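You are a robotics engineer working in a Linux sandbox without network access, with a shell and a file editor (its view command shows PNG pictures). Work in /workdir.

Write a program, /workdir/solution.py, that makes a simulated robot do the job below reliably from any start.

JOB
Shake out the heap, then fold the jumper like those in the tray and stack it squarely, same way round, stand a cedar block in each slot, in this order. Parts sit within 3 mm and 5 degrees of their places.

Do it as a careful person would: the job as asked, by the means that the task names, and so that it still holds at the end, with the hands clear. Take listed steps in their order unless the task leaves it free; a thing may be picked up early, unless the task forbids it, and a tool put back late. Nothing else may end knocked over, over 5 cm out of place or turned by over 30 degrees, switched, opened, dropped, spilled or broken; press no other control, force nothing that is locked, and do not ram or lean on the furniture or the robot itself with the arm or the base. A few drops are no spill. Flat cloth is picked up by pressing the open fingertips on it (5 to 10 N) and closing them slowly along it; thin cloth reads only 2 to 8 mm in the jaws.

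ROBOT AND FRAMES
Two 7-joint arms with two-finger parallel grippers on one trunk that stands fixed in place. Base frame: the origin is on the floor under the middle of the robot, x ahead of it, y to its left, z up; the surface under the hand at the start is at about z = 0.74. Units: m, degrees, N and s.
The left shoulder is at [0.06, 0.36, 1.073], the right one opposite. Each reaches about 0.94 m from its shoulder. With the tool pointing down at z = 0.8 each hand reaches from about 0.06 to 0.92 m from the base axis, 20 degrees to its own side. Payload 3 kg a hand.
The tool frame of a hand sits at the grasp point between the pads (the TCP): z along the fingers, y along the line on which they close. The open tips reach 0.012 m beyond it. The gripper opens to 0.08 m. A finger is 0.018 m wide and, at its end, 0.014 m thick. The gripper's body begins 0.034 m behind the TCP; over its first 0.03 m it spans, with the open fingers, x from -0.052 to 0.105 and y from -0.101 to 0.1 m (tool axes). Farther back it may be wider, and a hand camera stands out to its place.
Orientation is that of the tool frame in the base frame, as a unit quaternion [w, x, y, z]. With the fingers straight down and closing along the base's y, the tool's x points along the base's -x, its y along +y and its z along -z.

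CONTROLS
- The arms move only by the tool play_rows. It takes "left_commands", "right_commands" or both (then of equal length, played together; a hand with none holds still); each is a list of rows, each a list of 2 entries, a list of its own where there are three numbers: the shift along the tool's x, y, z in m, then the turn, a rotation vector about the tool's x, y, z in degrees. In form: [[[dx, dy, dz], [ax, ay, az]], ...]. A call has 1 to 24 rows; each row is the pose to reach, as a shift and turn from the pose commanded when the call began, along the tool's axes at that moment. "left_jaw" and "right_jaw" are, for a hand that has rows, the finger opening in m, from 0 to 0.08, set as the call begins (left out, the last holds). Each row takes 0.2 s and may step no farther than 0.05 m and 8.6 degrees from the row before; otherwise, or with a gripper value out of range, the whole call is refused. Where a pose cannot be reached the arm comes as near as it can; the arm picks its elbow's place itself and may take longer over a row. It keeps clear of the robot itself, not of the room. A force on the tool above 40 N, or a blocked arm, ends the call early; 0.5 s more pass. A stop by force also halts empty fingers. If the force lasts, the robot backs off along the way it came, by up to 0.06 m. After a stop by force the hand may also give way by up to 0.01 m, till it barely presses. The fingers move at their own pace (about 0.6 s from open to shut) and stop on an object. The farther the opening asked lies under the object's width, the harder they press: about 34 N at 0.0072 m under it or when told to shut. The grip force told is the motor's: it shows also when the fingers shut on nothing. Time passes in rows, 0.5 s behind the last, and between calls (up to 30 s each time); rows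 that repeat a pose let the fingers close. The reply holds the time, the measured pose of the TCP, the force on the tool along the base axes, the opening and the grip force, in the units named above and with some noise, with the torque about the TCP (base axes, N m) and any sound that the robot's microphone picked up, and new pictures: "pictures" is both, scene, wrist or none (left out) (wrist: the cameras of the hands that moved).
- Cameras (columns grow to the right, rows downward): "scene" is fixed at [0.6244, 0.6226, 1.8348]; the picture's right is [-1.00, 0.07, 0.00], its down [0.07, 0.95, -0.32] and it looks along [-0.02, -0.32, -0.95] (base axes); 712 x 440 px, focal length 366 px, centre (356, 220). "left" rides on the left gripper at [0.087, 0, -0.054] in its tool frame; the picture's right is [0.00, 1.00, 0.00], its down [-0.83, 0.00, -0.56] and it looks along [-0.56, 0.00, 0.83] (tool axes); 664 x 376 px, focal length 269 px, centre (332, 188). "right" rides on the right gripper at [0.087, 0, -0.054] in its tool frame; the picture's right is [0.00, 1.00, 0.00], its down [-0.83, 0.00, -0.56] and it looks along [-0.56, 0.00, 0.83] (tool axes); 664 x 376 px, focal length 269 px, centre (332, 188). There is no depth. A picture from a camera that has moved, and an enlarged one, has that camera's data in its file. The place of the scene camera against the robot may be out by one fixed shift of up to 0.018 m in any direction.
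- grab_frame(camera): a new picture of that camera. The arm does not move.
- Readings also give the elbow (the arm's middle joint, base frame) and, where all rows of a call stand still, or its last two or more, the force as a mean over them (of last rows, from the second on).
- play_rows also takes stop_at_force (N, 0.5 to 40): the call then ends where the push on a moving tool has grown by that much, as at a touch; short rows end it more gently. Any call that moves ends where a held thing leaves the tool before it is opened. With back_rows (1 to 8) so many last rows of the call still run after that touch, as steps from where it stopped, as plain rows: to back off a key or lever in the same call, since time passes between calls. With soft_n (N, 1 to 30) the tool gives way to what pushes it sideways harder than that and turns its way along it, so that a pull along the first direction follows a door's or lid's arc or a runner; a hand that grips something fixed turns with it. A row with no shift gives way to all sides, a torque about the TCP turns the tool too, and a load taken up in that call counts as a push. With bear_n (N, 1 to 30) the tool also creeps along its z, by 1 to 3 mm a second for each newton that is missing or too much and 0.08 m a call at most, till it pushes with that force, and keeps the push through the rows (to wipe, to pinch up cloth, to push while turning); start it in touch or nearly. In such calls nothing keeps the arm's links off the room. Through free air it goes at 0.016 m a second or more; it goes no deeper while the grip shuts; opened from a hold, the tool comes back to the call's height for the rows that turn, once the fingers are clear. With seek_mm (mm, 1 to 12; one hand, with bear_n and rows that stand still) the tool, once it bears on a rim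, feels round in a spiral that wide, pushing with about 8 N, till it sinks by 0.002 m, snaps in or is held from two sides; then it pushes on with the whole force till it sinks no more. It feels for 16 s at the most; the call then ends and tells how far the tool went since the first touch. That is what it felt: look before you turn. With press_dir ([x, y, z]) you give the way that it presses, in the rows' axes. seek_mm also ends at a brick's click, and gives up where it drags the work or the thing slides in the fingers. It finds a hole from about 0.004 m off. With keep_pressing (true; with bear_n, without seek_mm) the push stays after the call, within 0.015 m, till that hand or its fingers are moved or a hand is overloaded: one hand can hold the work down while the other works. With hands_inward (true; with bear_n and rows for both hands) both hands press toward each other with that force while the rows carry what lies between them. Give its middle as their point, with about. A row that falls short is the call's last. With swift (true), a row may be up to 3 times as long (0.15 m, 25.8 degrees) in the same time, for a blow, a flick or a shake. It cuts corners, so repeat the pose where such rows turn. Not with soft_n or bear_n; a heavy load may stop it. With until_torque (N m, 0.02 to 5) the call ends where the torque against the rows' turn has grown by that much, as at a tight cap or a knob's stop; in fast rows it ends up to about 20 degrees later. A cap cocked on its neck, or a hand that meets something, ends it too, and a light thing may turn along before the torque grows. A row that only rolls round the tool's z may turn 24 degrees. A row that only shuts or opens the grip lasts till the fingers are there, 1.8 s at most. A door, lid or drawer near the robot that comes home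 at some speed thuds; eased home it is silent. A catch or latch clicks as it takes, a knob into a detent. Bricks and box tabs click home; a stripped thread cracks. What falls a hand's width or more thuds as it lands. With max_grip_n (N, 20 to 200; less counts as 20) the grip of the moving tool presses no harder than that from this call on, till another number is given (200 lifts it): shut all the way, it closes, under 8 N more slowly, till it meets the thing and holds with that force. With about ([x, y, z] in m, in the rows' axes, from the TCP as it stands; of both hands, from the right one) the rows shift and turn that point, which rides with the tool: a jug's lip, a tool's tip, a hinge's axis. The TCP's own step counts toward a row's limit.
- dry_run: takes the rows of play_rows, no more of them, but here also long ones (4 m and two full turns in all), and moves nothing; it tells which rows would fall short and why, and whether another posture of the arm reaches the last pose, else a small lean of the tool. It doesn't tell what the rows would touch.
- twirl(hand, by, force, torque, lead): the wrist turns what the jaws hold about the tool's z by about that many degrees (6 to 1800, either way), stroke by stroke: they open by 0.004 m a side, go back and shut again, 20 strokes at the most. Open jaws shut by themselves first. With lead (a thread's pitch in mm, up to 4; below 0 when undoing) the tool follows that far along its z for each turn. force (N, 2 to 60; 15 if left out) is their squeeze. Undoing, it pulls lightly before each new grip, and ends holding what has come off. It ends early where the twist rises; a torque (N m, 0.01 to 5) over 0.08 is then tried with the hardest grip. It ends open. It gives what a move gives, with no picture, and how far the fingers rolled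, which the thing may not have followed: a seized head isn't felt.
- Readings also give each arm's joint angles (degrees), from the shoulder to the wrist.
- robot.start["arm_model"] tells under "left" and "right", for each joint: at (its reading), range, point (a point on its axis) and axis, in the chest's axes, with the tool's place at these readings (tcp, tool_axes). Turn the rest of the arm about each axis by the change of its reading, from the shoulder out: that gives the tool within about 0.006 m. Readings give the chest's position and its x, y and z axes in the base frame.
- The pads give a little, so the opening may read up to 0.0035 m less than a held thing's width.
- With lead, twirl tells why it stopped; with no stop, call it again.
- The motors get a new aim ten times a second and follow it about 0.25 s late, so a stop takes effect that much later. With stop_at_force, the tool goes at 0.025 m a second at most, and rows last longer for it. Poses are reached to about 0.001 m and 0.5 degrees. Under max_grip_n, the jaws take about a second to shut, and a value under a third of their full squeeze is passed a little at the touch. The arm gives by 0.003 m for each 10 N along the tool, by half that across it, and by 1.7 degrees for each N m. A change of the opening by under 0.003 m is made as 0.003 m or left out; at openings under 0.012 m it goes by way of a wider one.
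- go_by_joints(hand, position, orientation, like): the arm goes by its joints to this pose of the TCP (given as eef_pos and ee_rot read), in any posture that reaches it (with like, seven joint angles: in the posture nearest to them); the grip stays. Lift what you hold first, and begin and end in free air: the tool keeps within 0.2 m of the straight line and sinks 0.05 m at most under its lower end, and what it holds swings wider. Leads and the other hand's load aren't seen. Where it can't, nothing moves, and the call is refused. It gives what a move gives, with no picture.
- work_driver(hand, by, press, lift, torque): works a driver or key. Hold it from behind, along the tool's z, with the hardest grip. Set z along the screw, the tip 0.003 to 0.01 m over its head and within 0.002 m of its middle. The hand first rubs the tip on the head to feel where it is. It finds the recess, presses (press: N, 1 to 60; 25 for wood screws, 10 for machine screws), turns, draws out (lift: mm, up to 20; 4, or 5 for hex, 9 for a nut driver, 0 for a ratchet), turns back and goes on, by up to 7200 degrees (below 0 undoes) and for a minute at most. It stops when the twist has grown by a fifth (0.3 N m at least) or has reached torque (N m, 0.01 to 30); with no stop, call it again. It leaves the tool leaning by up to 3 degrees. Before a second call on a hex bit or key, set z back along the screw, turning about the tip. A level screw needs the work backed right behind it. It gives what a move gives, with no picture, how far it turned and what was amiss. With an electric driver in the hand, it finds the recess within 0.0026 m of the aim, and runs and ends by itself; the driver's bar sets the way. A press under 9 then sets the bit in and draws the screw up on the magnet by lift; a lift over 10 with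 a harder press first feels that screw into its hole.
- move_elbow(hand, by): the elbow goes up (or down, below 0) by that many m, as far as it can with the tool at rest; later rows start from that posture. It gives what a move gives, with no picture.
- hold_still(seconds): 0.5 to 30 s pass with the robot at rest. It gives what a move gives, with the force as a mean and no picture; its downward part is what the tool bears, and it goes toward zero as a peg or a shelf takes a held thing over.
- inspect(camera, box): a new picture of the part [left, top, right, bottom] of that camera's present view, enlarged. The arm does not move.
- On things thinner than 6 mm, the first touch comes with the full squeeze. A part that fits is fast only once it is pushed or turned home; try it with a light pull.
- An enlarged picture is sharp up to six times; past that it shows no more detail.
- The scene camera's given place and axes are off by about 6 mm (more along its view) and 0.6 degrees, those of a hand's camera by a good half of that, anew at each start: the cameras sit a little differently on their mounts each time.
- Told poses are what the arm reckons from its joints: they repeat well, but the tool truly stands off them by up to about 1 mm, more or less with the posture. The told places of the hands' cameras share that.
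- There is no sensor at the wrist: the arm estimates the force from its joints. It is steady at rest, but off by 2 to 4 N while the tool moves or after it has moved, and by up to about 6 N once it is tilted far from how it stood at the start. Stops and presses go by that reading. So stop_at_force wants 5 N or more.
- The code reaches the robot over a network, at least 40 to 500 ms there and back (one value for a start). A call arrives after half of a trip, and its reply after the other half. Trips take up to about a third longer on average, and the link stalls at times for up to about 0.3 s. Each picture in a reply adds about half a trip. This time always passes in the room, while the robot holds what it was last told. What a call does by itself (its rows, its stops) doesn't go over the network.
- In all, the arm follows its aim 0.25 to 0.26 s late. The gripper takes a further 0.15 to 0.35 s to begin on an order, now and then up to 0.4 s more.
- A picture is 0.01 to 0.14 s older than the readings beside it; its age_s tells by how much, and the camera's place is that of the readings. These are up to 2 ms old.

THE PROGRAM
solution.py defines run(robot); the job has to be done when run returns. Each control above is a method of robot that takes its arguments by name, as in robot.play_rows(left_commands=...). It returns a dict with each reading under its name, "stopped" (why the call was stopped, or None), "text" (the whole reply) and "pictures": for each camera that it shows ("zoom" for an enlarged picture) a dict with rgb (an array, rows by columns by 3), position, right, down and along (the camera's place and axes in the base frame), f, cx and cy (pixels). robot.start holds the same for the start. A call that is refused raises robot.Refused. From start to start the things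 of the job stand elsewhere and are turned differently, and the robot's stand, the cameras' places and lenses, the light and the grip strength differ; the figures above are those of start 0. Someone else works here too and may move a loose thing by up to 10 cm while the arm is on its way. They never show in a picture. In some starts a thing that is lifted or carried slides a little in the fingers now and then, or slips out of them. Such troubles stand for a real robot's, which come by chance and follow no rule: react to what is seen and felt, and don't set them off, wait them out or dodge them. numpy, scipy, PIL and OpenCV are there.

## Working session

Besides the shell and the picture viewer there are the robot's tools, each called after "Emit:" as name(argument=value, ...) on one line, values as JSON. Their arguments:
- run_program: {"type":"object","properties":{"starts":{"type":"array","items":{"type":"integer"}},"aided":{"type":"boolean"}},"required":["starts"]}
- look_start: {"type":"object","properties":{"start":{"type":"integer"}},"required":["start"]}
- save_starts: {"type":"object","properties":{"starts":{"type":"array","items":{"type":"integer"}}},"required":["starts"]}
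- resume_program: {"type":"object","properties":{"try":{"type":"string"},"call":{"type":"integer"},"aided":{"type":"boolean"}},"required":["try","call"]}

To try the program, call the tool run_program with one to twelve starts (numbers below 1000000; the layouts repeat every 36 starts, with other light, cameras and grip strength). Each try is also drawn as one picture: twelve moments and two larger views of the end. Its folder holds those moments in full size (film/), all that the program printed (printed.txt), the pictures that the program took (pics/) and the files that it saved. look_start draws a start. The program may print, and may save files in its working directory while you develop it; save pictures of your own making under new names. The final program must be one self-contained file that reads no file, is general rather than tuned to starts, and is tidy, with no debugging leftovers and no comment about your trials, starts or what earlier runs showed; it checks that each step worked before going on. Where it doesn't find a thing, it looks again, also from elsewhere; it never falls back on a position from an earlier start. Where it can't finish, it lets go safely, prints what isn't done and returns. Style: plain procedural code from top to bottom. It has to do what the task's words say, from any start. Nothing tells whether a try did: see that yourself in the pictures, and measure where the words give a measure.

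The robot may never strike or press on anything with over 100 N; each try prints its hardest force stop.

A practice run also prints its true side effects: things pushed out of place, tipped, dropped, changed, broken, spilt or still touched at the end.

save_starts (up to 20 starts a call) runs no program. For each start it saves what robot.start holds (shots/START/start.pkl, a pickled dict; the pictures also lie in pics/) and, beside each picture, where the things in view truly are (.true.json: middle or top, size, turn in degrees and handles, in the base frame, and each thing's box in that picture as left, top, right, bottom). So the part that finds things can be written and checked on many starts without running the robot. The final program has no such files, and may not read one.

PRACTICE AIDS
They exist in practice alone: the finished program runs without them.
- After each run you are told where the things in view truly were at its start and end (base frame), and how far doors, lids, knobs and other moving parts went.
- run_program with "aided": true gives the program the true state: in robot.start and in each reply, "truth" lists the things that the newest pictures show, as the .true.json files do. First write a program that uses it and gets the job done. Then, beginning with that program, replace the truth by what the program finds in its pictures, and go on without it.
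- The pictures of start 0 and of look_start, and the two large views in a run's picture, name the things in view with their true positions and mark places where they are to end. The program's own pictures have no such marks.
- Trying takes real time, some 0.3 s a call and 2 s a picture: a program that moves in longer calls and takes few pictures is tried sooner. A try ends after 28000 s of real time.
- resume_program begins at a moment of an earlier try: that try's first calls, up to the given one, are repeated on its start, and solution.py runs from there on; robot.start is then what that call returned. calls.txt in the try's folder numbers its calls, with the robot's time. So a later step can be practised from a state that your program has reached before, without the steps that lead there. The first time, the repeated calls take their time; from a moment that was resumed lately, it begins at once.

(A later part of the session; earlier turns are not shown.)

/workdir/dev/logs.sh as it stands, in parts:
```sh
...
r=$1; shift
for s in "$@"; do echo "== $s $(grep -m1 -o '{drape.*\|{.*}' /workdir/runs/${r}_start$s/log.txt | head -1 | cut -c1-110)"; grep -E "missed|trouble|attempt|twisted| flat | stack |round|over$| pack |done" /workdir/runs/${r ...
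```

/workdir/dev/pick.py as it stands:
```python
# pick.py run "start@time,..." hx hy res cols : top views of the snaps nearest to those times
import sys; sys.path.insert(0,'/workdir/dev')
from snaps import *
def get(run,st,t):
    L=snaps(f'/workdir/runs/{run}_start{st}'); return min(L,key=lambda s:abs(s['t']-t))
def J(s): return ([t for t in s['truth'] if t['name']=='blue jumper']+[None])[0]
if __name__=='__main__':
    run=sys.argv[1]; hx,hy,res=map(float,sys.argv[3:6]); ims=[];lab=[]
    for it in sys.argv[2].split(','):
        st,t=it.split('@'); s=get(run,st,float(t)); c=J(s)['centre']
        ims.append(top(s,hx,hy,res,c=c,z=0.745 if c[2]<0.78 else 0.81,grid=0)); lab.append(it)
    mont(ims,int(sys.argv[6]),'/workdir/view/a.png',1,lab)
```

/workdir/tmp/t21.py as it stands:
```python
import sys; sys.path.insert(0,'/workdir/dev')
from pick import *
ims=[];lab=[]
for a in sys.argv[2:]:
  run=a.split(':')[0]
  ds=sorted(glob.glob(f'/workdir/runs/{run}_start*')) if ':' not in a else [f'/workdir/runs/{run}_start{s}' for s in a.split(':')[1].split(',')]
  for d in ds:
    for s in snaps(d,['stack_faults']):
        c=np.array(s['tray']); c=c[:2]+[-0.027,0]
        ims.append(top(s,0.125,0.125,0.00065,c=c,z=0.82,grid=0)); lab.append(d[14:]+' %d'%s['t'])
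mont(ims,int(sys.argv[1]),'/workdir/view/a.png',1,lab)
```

Emit:
run_program(starts=[108,109,110,113,121,126,128,129,134,136,142,144], aided=true)

```text
start 108: the program ran to its end; ended at 407 s after 171 calls; force stops 1, the hardest at 40 N; side effects: none; picture: runs/019_start108/film.png
truly, at the start (base frame, m): blue jumper middle [0.727, 0.697, 0.767], its own corners (two of the hem, then the upper outer ends) [[0.707, 0.607, 0.742], [0.67, 0.812, 0.744], [0.732, 0.75, 0.744], [0.781, 0.69, 0.741]], the middle of its top edge [0.665, 0.693, 0.742], 19% lying open; cedar block middle [0.681, -0.026, 0.773], turned -12.0 degrees; cedar block middle [0.724, -0.016, 0.773], turned -90.0 degrees; cedar block middle [0.66, -0.084, 0.773], turned -90.0 degrees; cedar block middle [0.73, -0.072, 0.773], turned -151.0 degrees; folded jumper middle [0.406, -0.058, 0.786], turned -89.0 degrees; woollens tray middle [0.432, -0.06, 0.755], turned -90.0 degrees; folded jumper middle [0.403, -0.059, 0.761], turned -91.0 degrees; cedar block board middle [0.692, -0.05, 0.746], turned -90.0 degrees
truly, at the end (base frame, m): blue jumper middle [0.385, -0.051, 0.814], its own corners (two of the hem, then the upper outer ends) [[0.447, -0.082, 0.805], [0.381, -0.054, 0.812], [0.416, -0.065, 0.816], [0.44, -0.027, 0.804]], the middle of its top edge [0.477, -0.071, 0.806], 24% lying open; cedar block middle [0.681, -0.026, 0.773], turned -12.0 degrees; cedar block middle [0.724, -0.016, 0.773], turned -90.0 degrees; cedar block middle [0.66, -0.084, 0.773], turned -90.0 degrees; cedar block middle [0.73, -0.072, 0.773], turned -151.0 degrees; folded jumper middle [0.406, -0.058, 0.786], turned -89.0 degrees; folded jumper middle [0.403,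 -0.059, 0.761], turned -91.0 degrees; woollens tray middle [0.432, -0.06, 0.755], turned -90.0 degrees
Not done neatly: the jumper is stacked, but it reaches over the pile's edge.

start 109: the program ran to its end; ended at 285 s after 130 calls; force stops 1, the hardest at 40 N; side effects: none; picture: runs/019_start109/film.png
truly, at the start (base frame, m): blue jumper middle [0.815, 0.338, 0.766], its own corners (two of the hem, then the upper outer ends) [[0.815, 0.245, 0.742], [0.734, 0.438, 0.744], [0.808, 0.391, 0.744], [0.869, 0.343, 0.741]], the middle of its top edge [0.755, 0.32, 0.742], 19% lying open; cedar block middle [0.71, -0.366, 0.773], turned -90.0 degrees; cedar block middle [0.727, -0.422, 0.773], turned 46.0 degrees; cedar block middle [0.682, -0.293, 0.751], turned 179.0 degrees; cedar block middle [0.774, -0.434, 0.773], turned -90.0 degrees; folded jumper middle [0.456, -0.408, 0.786], turned -89.0 degrees; folded jumper middle [0.453, -0.409, 0.761], turned -91.0 degrees; woollens tray middle [0.482, -0.41, 0.755], turned -90.0 degrees; cedar block board middle [0.742, -0.4, 0.746], turned -90.0 degrees
truly, at the end (base frame, m): blue jumper middle [0.432, -0.406, 0.814], its own corners (two of the hem, then the upper outer ends) [[0.493, -0.44, 0.804], [0.48, -0.369, 0.814], [0.495, -0.45, 0.81], [0.455, -0.351, 0.818]], the middle of its top edge [0.525, -0.395, 0.806], 23% lying open; cedar block middle [0.71, -0.366, 0.773], turned -90.0 degrees; cedar block middle [0.727, -0.422, 0.773], turned 46.0 degrees; cedar block middle [0.682, -0.293, 0.751], turned 179.0 degrees; cedar block middle [0.774, -0.434, 0.773], turned -90.0 degrees; folded jumper middle [0.456, -0.408, 0.786], turned -89.0 degrees; folded jumper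 middle [0.453, -0.409, 0.761], turned -91.0 degrees; woollens tray middle [0.482, -0.41, 0.755], turned -90.0 degrees

start 110: the program ran to its end; ended at 383 s after 163 calls; force stops 1, the hardest at 40 N; side effects: none; picture: runs/019_start110/film.png
truly, at the start (base frame, m): blue jumper middle [0.747, 0.298, 0.766], its own corners (two of the hem, then the upper outer ends) [[0.776, 0.209, 0.742], [0.639, 0.367, 0.744], [0.723, 0.346, 0.744], [0.796, 0.319, 0.741]], the middle of its top edge [0.696, 0.261, 0.742], 19% lying open; cedar block middle [0.678, -0.438, 0.773], turned 142.0 degrees; cedar block middle [0.723, -0.419, 0.773], turned -92.0 degrees; cedar block middle [0.657, -0.485, 0.773], turned -92.0 degrees; cedar block middle [0.721, -0.487, 0.773], turned -92.0 degrees; folded jumper middle [0.406, -0.458, 0.786], turned -89.0 degrees; folded jumper middle [0.403, -0.459, 0.761], turned -91.0 degrees; woollens tray middle [0.432, -0.46, 0.755], turned -90.0 degrees
truly, at the end (base frame, m): blue jumper middle [0.374, -0.456, 0.815], its own corners (two of the hem, then the upper outer ends) [[0.409, -0.476, 0.814], [0.432, -0.444, 0.805], [0.444, -0.482, 0.806], [0.388, -0.379, 0.816]], the middle of its top edge [0.458, -0.444, 0.805], 23% lying open; cedar block middle [0.678, -0.438, 0.773], turned 142.0 degrees; cedar block middle [0.723, -0.419, 0.773], turned -92.0 degrees; cedar block middle [0.657, -0.485, 0.773], turned -92.0 degrees; cedar block middle [0.721, -0.487, 0.773], turned -92.0 degrees; folded jumper middle [0.406, -0.458, 0.786], turned -89.0 degrees; folded jumper middle [0.403, -0.459, 0.761], turned -91.0 degrees; woollens tray middle [0.432, -0.46, 0.755], turned -90.0 degrees

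start 113: the program ran to its end; ended at 366 s after 173 calls; force stops 1, the hardest at 40 N; side effects: none; picture: runs/019_start113/film.png
truly, at the start (base frame, m): blue jumper middle [0.747, 0.373, 0.766], its own corners (two of the hem, then the upper outer ends) [[0.786, 0.288, 0.742], [0.632, 0.43, 0.744], [0.718, 0.418, 0.744], [0.794, 0.399, 0.741]], the middle of its top edge [0.7, 0.331, 0.742], 19% lying open; cedar block middle [0.66, -0.316, 0.773], turned -90.0 degrees; cedar block middle [0.724, -0.316, 0.773], turned -90.0 degrees; cedar block middle [0.678, -0.363, 0.773], turned -169.0 degrees; cedar block middle [0.724, -0.384, 0.773], turned -90.0 degrees; folded jumper middle [0.406, -0.358, 0.786], turned -89.0 degrees; folded jumper middle [0.403, -0.359, 0.761], turned -91.0 degrees; woollens tray middle [0.432, -0.36, 0.755], turned -90.0 degrees; cedar block board middle [0.692, -0.35, 0.746], turned -90.0 degrees
truly, at the end (base frame, m): blue jumper middle [0.384, -0.358, 0.814], its own corners (two of the hem, then the upper outer ends) [[0.433, -0.374, 0.805], [0.446, -0.357, 0.807], [0.445, -0.38, 0.807], [0.413, -0.308, 0.814]], the middle of its top edge [0.48, -0.349, 0.806], 22% lying open; cedar block middle [0.66, -0.316, 0.773], turned -90.0 degrees; cedar block middle [0.724, -0.316, 0.773], turned -90.0 degrees; cedar block middle [0.678, -0.363, 0.773], turned -169.0 degrees; cedar block middle [0.724, -0.384, 0.773], turned -90.0 degrees; folded jumper middle [0.406, -0.358, 0.786], turned -89.0 degrees; folded jumper middle [0.403, -0.359, 0.761], turned -91.0 degrees; woollens tray middle [0.432, -0.36, 0.755], turned -90.0 degrees

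start 121: the program ran to its end; ended at 465 s after 201 calls; force stops 1, the hardest at 40 N; side effects: none; picture: runs/019_start121/film.png
truly, at the start (base frame, m): blue jumper middle [0.782, 0.411, 0.766], its own corners (two of the hem, then the upper outer ends) [[0.764, 0.32, 0.742], [0.723, 0.525, 0.744], [0.786, 0.465, 0.744], [0.836, 0.405, 0.741]], the middle of its top edge [0.72, 0.405, 0.742], 19% lying open; cedar block middle [0.76, -0.316, 0.773], turned -90.0 degrees; cedar block middle [0.824, -0.316, 0.773], turned -90.0 degrees; cedar block middle [0.76, -0.384, 0.773], turned -90.0 degrees; cedar block middle [0.824, -0.384, 0.773], turned -90.0 degrees; folded jumper middle [0.506, -0.358, 0.786], turned -89.0 degrees; folded jumper middle [0.503, -0.359, 0.761], turned -91.0 degrees; woollens tray middle [0.532, -0.36, 0.755], turned -90.0 degrees; cedar block board middle [0.792, -0.35, 0.746], turned -90.0 degrees
truly, at the end (base frame, m): blue jumper middle [0.48, -0.361, 0.814], its own corners (two of the hem, then the upper outer ends) [[0.506, -0.391, 0.811], [0.541, -0.351, 0.809], [0.543, -0.381, 0.809], [0.5, -0.297, 0.814]], the middle of its top edge [0.573, -0.353, 0.806], 22% lying open; cedar block middle [0.76, -0.316, 0.773], turned -90.0 degrees; cedar block middle [0.824, -0.316, 0.773], turned -90.0 degrees; cedar block middle [0.76, -0.384, 0.773], turned -90.0 degrees; cedar block middle [0.824, -0.384, 0.773], turned -90.0 degrees; folded jumper middle [0.506, -0.358, 0.786], turned -89.0 degrees; folded jumper middle [0.503, -0.359, 0.761], turned -91.0 degrees; woollens tray middle [0.532, -0.36, 0.755], turned -90.0 degrees

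start 126: the program ran to its end; ended at 329 s after 143 calls; force stops 0; side effects: wl tray was pushed out of place; picture: runs/019_start126/film.png
truly, at the start (base frame, m): blue jumper middle [0.769, 0.168, 0.766], its own corners (two of the hem, then the upper outer ends) [[0.764, 0.075, 0.742], [0.694, 0.272, 0.744], [0.765, 0.221, 0.744], [0.823, 0.17, 0.741]], the middle of its top edge [0.708, 0.153, 0.742], 18% lying open; cedar block middle [0.66, -0.516, 0.773], turned -90.0 degrees; cedar block middle [0.724, -0.516, 0.773], turned -90.0 degrees; cedar block middle [0.676, -0.583, 0.773], turned -7.0 degrees; cedar block middle [0.724, -0.584, 0.773], turned -90.0 degrees; folded jumper middle [0.406, -0.558, 0.786], turned -89.0 degrees; folded jumper middle [0.403, -0.559, 0.761], turned -91.0 degrees; woollens tray middle [0.432, -0.56, 0.755], turned -90.0 degrees; cedar block board middle [0.692, -0.55, 0.746], turned -90.0 degrees
truly, at the end (base frame, m): blue jumper middle [0.371, -0.446, 0.813], its own corners (two of the hem, then the upper outer ends) [[0.465, -0.471, 0.806], [0.388, -0.401, 0.809], [0.432, -0.483, 0.811], [0.409, -0.403, 0.807]], the middle of its top edge [0.468, -0.443, 0.806], 23% lying open; cedar block middle [0.66, -0.516, 0.773], turned -90.0 degrees; cedar block middle [0.724, -0.516, 0.773], turned -90.0 degrees; cedar block middle [0.676, -0.583, 0.773], turned -7.0 degrees; cedar block middle [0.724, -0.584, 0.773], turned -90.0 degrees; folded jumper middle [0.406, -0.446, 0.786], turned -89.0 degrees; folded jumper middle [0.403, -0.448, 0.761], turned -90.0 degrees; woollens tray middle [0.432, -0.448, 0.755], turned -90.0 degrees

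start 128: the program ran to its end; ended at 421 s after 171 calls; force stops 0; side effects: none; picture: runs/019_start128/film.png
truly, at the start (base frame, m): blue jumper middle [0.728, 0.233, 0.766], its own corners (two of the hem, then the upper outer ends) [[0.764, 0.147, 0.742], [0.615, 0.294, 0.744], [0.701, 0.279, 0.744], [0.776, 0.258, 0.741]], the middle of its top edge [0.68, 0.193, 0.742], 19% lying open; cedar block middle [0.61, -0.416, 0.773], turned -90.0 degrees; cedar block middle [0.674, -0.416, 0.773], turned -90.0 degrees; cedar block middle [0.61, -0.484, 0.773], turned -90.0 degrees; cedar block middle [0.652, -0.49, 0.773], turned 107.0 degrees; folded jumper middle [0.356, -0.458, 0.786], turned -89.0 degrees; folded jumper middle [0.353, -0.459, 0.761], turned -91.0 degrees; woollens tray middle [0.382, -0.46, 0.755], turned -90.0 degrees; cedar block board middle [0.642, -0.45, 0.746], turned -90.0 degrees
truly, at the end (base frame, m): blue jumper middle [0.332, -0.46, 0.813], its own corners (two of the hem, then the upper outer ends) [[0.364, -0.516, 0.811], [0.38, -0.429, 0.81], [0.4, -0.474, 0.807], [0.347, -0.41, 0.809]], the middle of its top edge [0.438, -0.441, 0.805], 25% lying open; cedar block middle [0.61, -0.416, 0.773], turned -90.0 degrees; cedar block middle [0.674, -0.416, 0.773], turned -90.0 degrees; cedar block middle [0.61, -0.484, 0.773], turned -90.0 degrees; cedar block middle [0.652, -0.49, 0.773], turned 107.0 degrees; folded jumper middle [0.356, -0.458, 0.786], turned -89.0 degrees; folded jumper middle [0.353, -0.459, 0.761], turned -91.0 degrees; woollens tray middle [0.382, -0.46, 0.755], turned -90.0 degrees; cedar block board middle [0.642, -0.45, 0.746], turned -90.0 degrees
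Not done neatly: the jumper is stacked, but its collar is off the middle.

start 129: the program ran to its end; ended at 228 s after 111 calls; force stops 0; side effects: none; picture: runs/019_start129/film.png
truly, at the start (base frame, m): blue jumper middle [0.683, 0.062, 0.766], its own corners (two of the hem, then the upper outer ends) [[0.712, -0.027, 0.742], [0.575, 0.131, 0.744], [0.659, 0.11, 0.744], [0.733, 0.083, 0.741]], the middle of its top edge [0.632, 0.025, 0.742], 19% lying open; cedar block middle [0.61, -0.666, 0.773], turned -90.0 degrees; cedar block middle [0.674, -0.666, 0.773], turned -90.0 degrees; cedar block middle [0.61, -0.734, 0.773], turned -90.0 degrees; cedar block middle [0.674, -0.734, 0.773], turned -90.0 degrees; folded jumper middle [0.356, -0.708, 0.786], turned -89.0 degrees; folded jumper middle [0.353, -0.709, 0.761], turned -91.0 degrees; woollens tray middle [0.382, -0.71, 0.755], turned -90.0 degrees; cedar block board middle [0.642, -0.7, 0.746], turned -90.0 degrees
truly, at the end (base frame, m): blue jumper middle [0.625, -0.078, 0.749], its own corners (two of the hem, then the upper outer ends) [[0.57, 0.186, 0.743], [0.63, -0.439, 0.757], [0.564, -0.211, 0.742], [0.584, 0.092, 0.742]], the middle of its top edge [0.532, -0.057, 0.742], 44% lying open; cedar block middle [0.61, -0.666, 0.773], turned -90.0 degrees; cedar block middle [0.674, -0.666, 0.773], turned -90.0 degrees; cedar block middle [0.61, -0.734, 0.773], turned -90.0 degrees; cedar block middle [0.674, -0.734, 0.773], turned -90.0 degrees; folded jumper middle [0.356, -0.708, 0.786], turned -89.0 degrees; folded jumper middle [0.353, -0.709, 0.761], turned -91.0 degrees; woollens tray middle [0.382, -0.71, 0.755], turned -90.0 degrees; cedar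 block board middle [0.642, -0.7, 0.746], turned -90.0 degrees
Not done: folding and stacking the jumper, standing the blocks; the jumper does not come to lie flat.

start 134: the program ran to its end; ended at 294 s after 128 calls; force stops 1, the hardest at 40 N; side effects: none; picture: runs/019_start134/film.png
truly, at the start (base frame, m): blue jumper middle [0.706, 0.459, 0.766], its own corners (two of the hem, then the upper outer ends) [[0.724, 0.368, 0.742], [0.607, 0.542, 0.744], [0.688, 0.51, 0.744], [0.758, 0.474, 0.741]], the middle of its top edge [0.65, 0.43, 0.742], 19% lying open; cedar block middle [0.66, -0.216, 0.773], turned -90.0 degrees; cedar block middle [0.724, -0.216, 0.773], turned -90.0 degrees; cedar block middle [0.685, -0.269, 0.773], turned 97.0 degrees; cedar block middle [0.726, -0.273, 0.773], turned 77.0 degrees; cedar block board middle [0.692, -0.25, 0.746], turned -90.0 degrees; folded jumper middle [0.406, -0.258, 0.786], turned -89.0 degrees; woollens tray middle [0.432, -0.26, 0.755], turned -90.0 degrees; folded jumper middle [0.403, -0.259, 0.761], turned -91.0 degrees
truly, at the end (base frame, m): blue jumper middle [0.377, -0.26, 0.813], its own corners (two of the hem, then the upper outer ends) [[0.436, -0.306, 0.804], [0.432, -0.224, 0.815], [0.44, -0.285, 0.804], [0.416, -0.2, 0.813]], the middle of its top edge [0.467, -0.247, 0.806], 22% lying open; cedar block middle [0.66, -0.216, 0.773], turned -90.0 degrees; cedar block middle [0.724, -0.216, 0.773], turned -90.0 degrees; cedar block middle [0.685, -0.269, 0.773], turned 97.0 degrees; cedar block middle [0.726, -0.273, 0.773], turned 77.0 degrees; folded jumper middle [0.406, -0.258, 0.786], turned -89.0 degrees; folded jumper middle [0.403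, -0.259, 0.761], turned -91.0 degrees; woollens tray middle [0.432, -0.26, 0.755], turned -90.0 degrees
Not done neatly: the jumper is stacked, but its collar is off the middle.

start 136: the program ran to its end; ended at 232 s after 88 calls; force stops 1, the hardest at 40 N; side effects: none; picture: runs/019_start136/film.png
truly, at the start (base frame, m): blue jumper middle [0.689, 0.27, 0.766], its own corners (two of the hem, then the upper outer ends) [[0.701, 0.178, 0.742], [0.597, 0.359, 0.744], [0.675, 0.322, 0.744], [0.742, 0.282, 0.741]], the middle of its top edge [0.632, 0.245, 0.742], 19% lying open; cedar block middle [0.608, -0.481, 0.773], turned -97.0 degrees; cedar block middle [0.676, -0.464, 0.773], turned -93.0 degrees; cedar block middle [0.608, -0.529, 0.773], turned -93.0 degrees; cedar block middle [0.672, -0.532, 0.773], turned -93.0 degrees; folded jumper middle [0.356, -0.508, 0.786], turned -89.0 degrees; folded jumper middle [0.353, -0.509, 0.761], turned -91.0 degrees; woollens tray middle [0.382, -0.51, 0.755], turned -90.0 degrees; cedar block board middle [0.642, -0.496, 0.746], turned -93.0 degrees
truly, at the end (base frame, m): blue jumper middle [0.607, -0.088, 0.745], its own corners (two of the hem, then the upper outer ends) [[0.7, 0.193, 0.746], [0.735, -0.295, 0.752], [0.483, -0.258, 0.748], [0.532, 0.007, 0.741]], the middle of its top edge [0.429, -0.111, 0.742], 83% lying open; cedar block middle [0.608, -0.481, 0.773], turned -97.0 degrees; cedar block middle [0.676, -0.464, 0.773], turned -93.0 degrees; cedar block middle [0.608, -0.529, 0.773], turned -93.0 degrees; cedar block middle [0.672, -0.532, 0.773], turned -93.0 degrees; folded jumper middle [0.356, -0.508, 0.786], turned -89.0 degrees; folded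 jumper middle [0.353, -0.509, 0.761], turned -91.0 degrees; woollens tray middle [0.382, -0.51, 0.755], turned -90.0 degrees; cedar block board middle [0.642, -0.496, 0.746], turned -93.0 degrees
Not done: folding and stacking the jumper, standing the blocks; the jumper does not come to lie flat.

start 142: the program ran to its end; ended at 305 s after 118 calls; force stops 0; side effects: none; picture: runs/019_start142/film.png
truly, at the start (base frame, m): blue jumper middle [0.794, 0.602, 0.766], its own corners (two of the hem, then the upper outer ends) [[0.795, 0.509, 0.742], [0.712, 0.701, 0.744], [0.786, 0.655, 0.744], [0.848, 0.608, 0.741]], the middle of its top edge [0.734, 0.583, 0.742], 19% lying open; cedar block middle [0.66, -0.116, 0.773], turned -90.0 degrees; cedar block middle [0.724, -0.116, 0.773], turned -90.0 degrees; cedar block middle [0.682, -0.18, 0.773], turned -116.0 degrees; cedar block middle [0.724, -0.184, 0.773], turned -90.0 degrees; cedar block board middle [0.692, -0.15, 0.746], turned -90.0 degrees; folded jumper middle [0.406, -0.158, 0.786], turned -89.0 degrees; woollens tray middle [0.432, -0.16, 0.755], turned -90.0 degrees; folded jumper middle [0.403, -0.159, 0.761], turned -91.0 degrees; towel middle [0.762, -0.512, 0.76], its own corners [[0.815, -0.598, 0.741], [0.81, -0.5, 0.741], [0.722, -0.444, 0.741], [0.695, -0.515, 0.741]], 17% lying open
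truly, at the end (base frame, m): blue jumper middle [0.38, -0.151, 0.813], its own corners (two of the hem, then the upper outer ends) [[0.456, -0.183, 0.805], [0.424, -0.107, 0.812], [0.445, -0.202, 0.81], [0.428, -0.099, 0.811]], the middle of its top edge [0.48, -0.137, 0.807], 23% lying open; cedar block middle [0.66, -0.116, 0.773], turned -90.0 degrees; cedar block middle [0.724, -0.116, 0.773], turned -90.0 degrees; cedar block middle [0.682, -0.18, 0.773], turned -116.0 degrees; cedar block middle [0.724, -0.184, 0.773], turned -90.0 degrees; folded jumper middle [0.406, -0.158, 0.786], turned -89.0 degrees; folded jumper middle [0.403, -0.159, 0.761], turned -91.0 degrees; woollens tray middle [0.432, -0.16, 0.755], turned -90.0 degrees
Not done neatly: the jumper is stacked, but its collar is off the middle.

start 144: the program ran to its end; ended at 339 s after 141 calls; force stops 0; side effects: none; picture: runs/019_start144/film.png
truly, at the start (base frame, m): blue jumper middle [0.727, 0.697, 0.767], its own corners (two of the hem, then the upper outer ends) [[0.707, 0.607, 0.742], [0.67, 0.812, 0.744], [0.732, 0.75, 0.744], [0.781, 0.69, 0.741]], the middle of its top edge [0.665, 0.693, 0.742], 19% lying open; cedar block middle [0.681, -0.026, 0.773], turned -12.0 degrees; cedar block middle [0.724, -0.016, 0.773], turned -90.0 degrees; cedar block middle [0.66, -0.084, 0.773], turned -90.0 degrees; cedar block middle [0.73, -0.072, 0.773], turned -151.0 degrees; towel middle [0.762, -0.412, 0.76], its own corners [[0.815, -0.498, 0.741], [0.81, -0.4, 0.741], [0.722, -0.344, 0.741], [0.695, -0.415, 0.741]], 17% lying open
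truly, at the end (base frame, m): blue jumper middle [0.383, -0.048, 0.813], its own corners (two of the hem, then the upper outer ends) [[0.461, -0.073, 0.808], [0.421, 0.006, 0.807], [0.426, -0.06, 0.813], [0.442, -0.011, 0.814]], the middle of its top edge [0.48, -0.05, 0.805], 25% lying open; cedar block middle [0.681, -0.026, 0.773], turned -12.0 degrees; cedar block middle [0.724, -0.016, 0.773], turned -90.0 degrees; cedar block middle [0.66, -0.084, 0.773], turned -90.0 degrees; cedar block middle [0.73, -0.072, 0.773], turned -151.0 degrees; folded jumper middle [0.406, -0.058, 0.786], turned -89.0 degrees; folded jumper middle [0.403, -0.059, 0.761], turned -91.0 degrees; woollens tray middle [0.432, -0.06, 0.755], turned -90.0 degrees
```

```bash
cd /workdir && python3 tmp/t21.py 4 019 && for s in 108 109 110 113 121 126 128 129 134 136 142 144; do echo "== $s"; grep -E " (trouble|round|flat|stack|missed|attempt|tuck) " runs/019_start$s/log.txt | sed 's/\[{name.*//' | cut -c1-220; done
```

```text
== 108
 105.7 attempt move an arm cannot follow its way
 117.4 flat [0.4789, 0.2818, 3.6226] [0.002, -0.028] 3.7343 [0.0012, 0.0011] [0.0027, 0.0015] skew -3.3955 
 223.0 tuck 0.0971 1.0000 0.2700 [145.0, 149.0, 154.0, 159.0, 159.0, 166.0, 173.0, 179.0, 181.0, 186.0, 189.0, 191.0, 193.0, 193.0, 194.0, 193.0, 187.0, 187.0, 185.0, 185.0] 
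 243.7 missed take_shoulders
 274.8 missed take_shoulders
 303.4 missed take_shoulders
 397.8 stack 0.0297 0.0060 0.0120 0.0134 [-0.0017, 0.0194, -0.0014, -0.0014] 
 397.8 round 0 [it reaches over the pile's edge]
== 109
 107.1 flat [0.4718, 0.0884, 7.825] [0.021, -0.036] 7.1709 [0.0019, 0.0041] [0.0029, 0.0021] skew -1.4786 
 189.1 tuck 0.0938 1.0000 0.2700 [177.0, 180.0, 180.0, 179.0, 179.0, 180.0, 180.0, 183.0, 183.0, 184.0, 186.0, 186.0, 186.0, 188.0, 185.0, 183.0, 182.0, 178.0, 176.0, 174.0] 
 277.3 stack 0.0365 0.0160 -0.0110 0.0079 [-0.0022, -0.0029, 0.0007, 0.0067] 
 277.3 round 0 []
== 110
 193.5 flat [0.4285, 0.1, 2.1162] [-0.001, -0.014] 2.1162 [0.0015, 0.0013] [0.0012, 0.0017] skew -1.7243 
 286.2 tuck 0.0937 -1.0000 0.0600 [170.0, 172.0, 172.0, 174.0, 173.0, 174.0, 174.0, 177.0, 179.0, 182.0, 182.0, 185.0, 185.0, 182.0, 183.0, 181.0, 178.0, 175.0, 174.0, 172.0] 
 375.1 stack 0.0866 0.0190 -0.0140 0.0107 [-0.002, 0.002, 0.004, 0.0053] 
 375.1 round 0 []
== 113
 172.2 flat [0.4103, 0.1718, 0.628] [-0.015, -0.016] 2.5059 [0.0019, 0.001] [0.0015, 0.0015] skew -1.6386 
 274.7 tuck 0.0909 -1.0000 0.2700 [160.0, 164.0, 166.0, 166.0, 168.0, 170.0, 172.0, 174.0, 176.0, 178.0, 178.0, 178.0, 178.0, 178.0, 176.0, 174.0, 170.0, 166.0, 164.0, 162.0] 
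 358.1 stack 0.0467 0.0090 -0.0100 0.0107 [-0.0034, -0.0049, 0.0007, 0.0016] 
 358.1 round 0 []
== 121
  80.4 trouble the jumper does not lie doubled at its armpits
 264.4 flat [0.4627, 0.1408, 4.7815] [0.016, -0.04] 7.1093 [0.0015, 0.0011] [0.0018, 0.0017] skew -1.6547 
 368.0 tuck 0.0913 -1.0000 0.2700 [163.0, 167.0, 168.0, 170.0, 170.0, 170.0, 169.0, 171.0, 173.0, 176.0, 178.0, 178.0, 181.0, 179.0, 177.0, 175.0, 171.0, 169.0, 163.0, 157.0] 
 456.6 stack 0.0230 -0.0200 -0.0050 0.0124 [-0.002, -0.002, -0.0, 0.002] 
 456.6 round 0 []
== 126
 103.1 flat [0.5059, -0.1294, 3.313] [0.025, -0.012] 1.3049 [0.002, 0.002] [0.0023, 0.0025] skew -3.1021 
 224.9 tuck 0.0946 1.0000 0.0700 [178.0, 180.0, 181.0, 181.0, 182.0, 182.0, 183.0, 185.0, 186.0, 188.0, 189.0, 190.0, 191.0, 189.0, 187.0, 185.0, 185.0, 179.0, 175.0, 169.0] 
 322.4 stack 0.0489 0.0240 -0.0050 0.0136 [-0.004, 0.002, 0.01, 0.006] 
 322.4 round 0 []
== 128
 207.3 flat [0.4301, 0.1396, -1.3291] [-0.004, -0.011] 2.3922 [0.001, 0.0015] [0.0036, 0.0029] skew -3.5833 
 318.6 tuck 0.0921 -1.0000 0.2700 [162.0, 164.0, 168.0, 168.0, 172.0, 174.0, 176.0, 178.0, 180.0, 182.0, 184.0, 184.0, 184.0, 184.0, 184.0, 182.0, 180.0, 178.0, 178.0, 164.0] 
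 412.6 stack 0.0552 -0.0080 -0.0230 0.0099 [-0.002, 0.01, -0.002, 0.014] 
 412.6 round 0 [its collar is off the middle]
== 129
 109.2 missed carry
 119.8 missed carry
 129.4 missed carry
 139.0 trouble no cloth is between the pads
 212.4 trouble the hem does not lie straight
 222.4 round trouble the jumper does not come to lie flat
 222.4 round 0 the jumper does not come to lie flat
== 134
 109.7 flat [0.4699, 0.1543, 6.0824] [0.009, -0.017] 3.9662 [0.0014, 0.002] [0.0035, 0.0028] skew -1.7398 
 196.2 tuck 0.0875 -1.0000 0.0600 [167.0, 166.0, 167.0, 169.0, 168.0, 167.0, 169.0, 171.0, 174.0, 175.0, 176.0, 174.0, 173.0, 174.0, 173.0, 174.0, 170.0, 168.0, 166.0, 161.0] 
 285.0 stack 0.0498 -0.0340 -0.0060 0.0109 [-0.002, -0.004, 0.004, 0.012] 
 285.0 round 0 [its collar is off the middle]
== 136
 220.0 flat [0.4319, -0.1303, 8.5675] [0.007, -0.037] 8.1128 [0.0013, 0.0048] [0.0042, 0.0052] skew -8.7968 
 220.0 round trouble the jumper does not come to lie flat
 220.0 round 0 the jumper does not come to lie flat
== 142
 118.0 flat [0.4639, 0.24, 4.4818] [0.031, -0.027] 5.0995 [0.0015, 0.0022] [0.0034, 0.004] skew 0.0379 
 200.5 tuck 0.0949 -1.0000 0.0600 [171.0, 173.0, 174.0, 174.0, 172.0, 172.0, 173.0, 174.0, 175.0, 175.0, 175.0, 175.0, 177.0, 177.0, 175.0, 177.0, 175.0, 171.0, 167.0, 164.0] 
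 295.2 stack 0.0356 0.0170 -0.0240 0.0125 [-0.0021, 0.0022, 0.001, 0.0128] 
 295.2 round 0 [its collar is off the middle]
== 144
 106.3 attempt move an arm cannot follow its way
 117.7 flat [0.4716, 0.3253, -2.7868] [0.006, -0.006] 1.2420 [0.0019, 0.0023] [0.0031, 0.0039] skew 0.7713 
 225.5 tuck 0.0980 -1.0000 0.2700 [160.0, 164.0, 168.0, 171.0, 174.0, 176.0, 178.0, 180.0, 182.0, 184.0, 187.0, 188.0, 189.0, 187.0, 186.0, 182.0, 181.0, 175.0, 168.0, 162.0] 
 329.7 stack 0.0483 0.0170 -0.0140 0.0114 [-0.004, 0.006, 0.002, 0.008] 
 329.7 round 0 []
```

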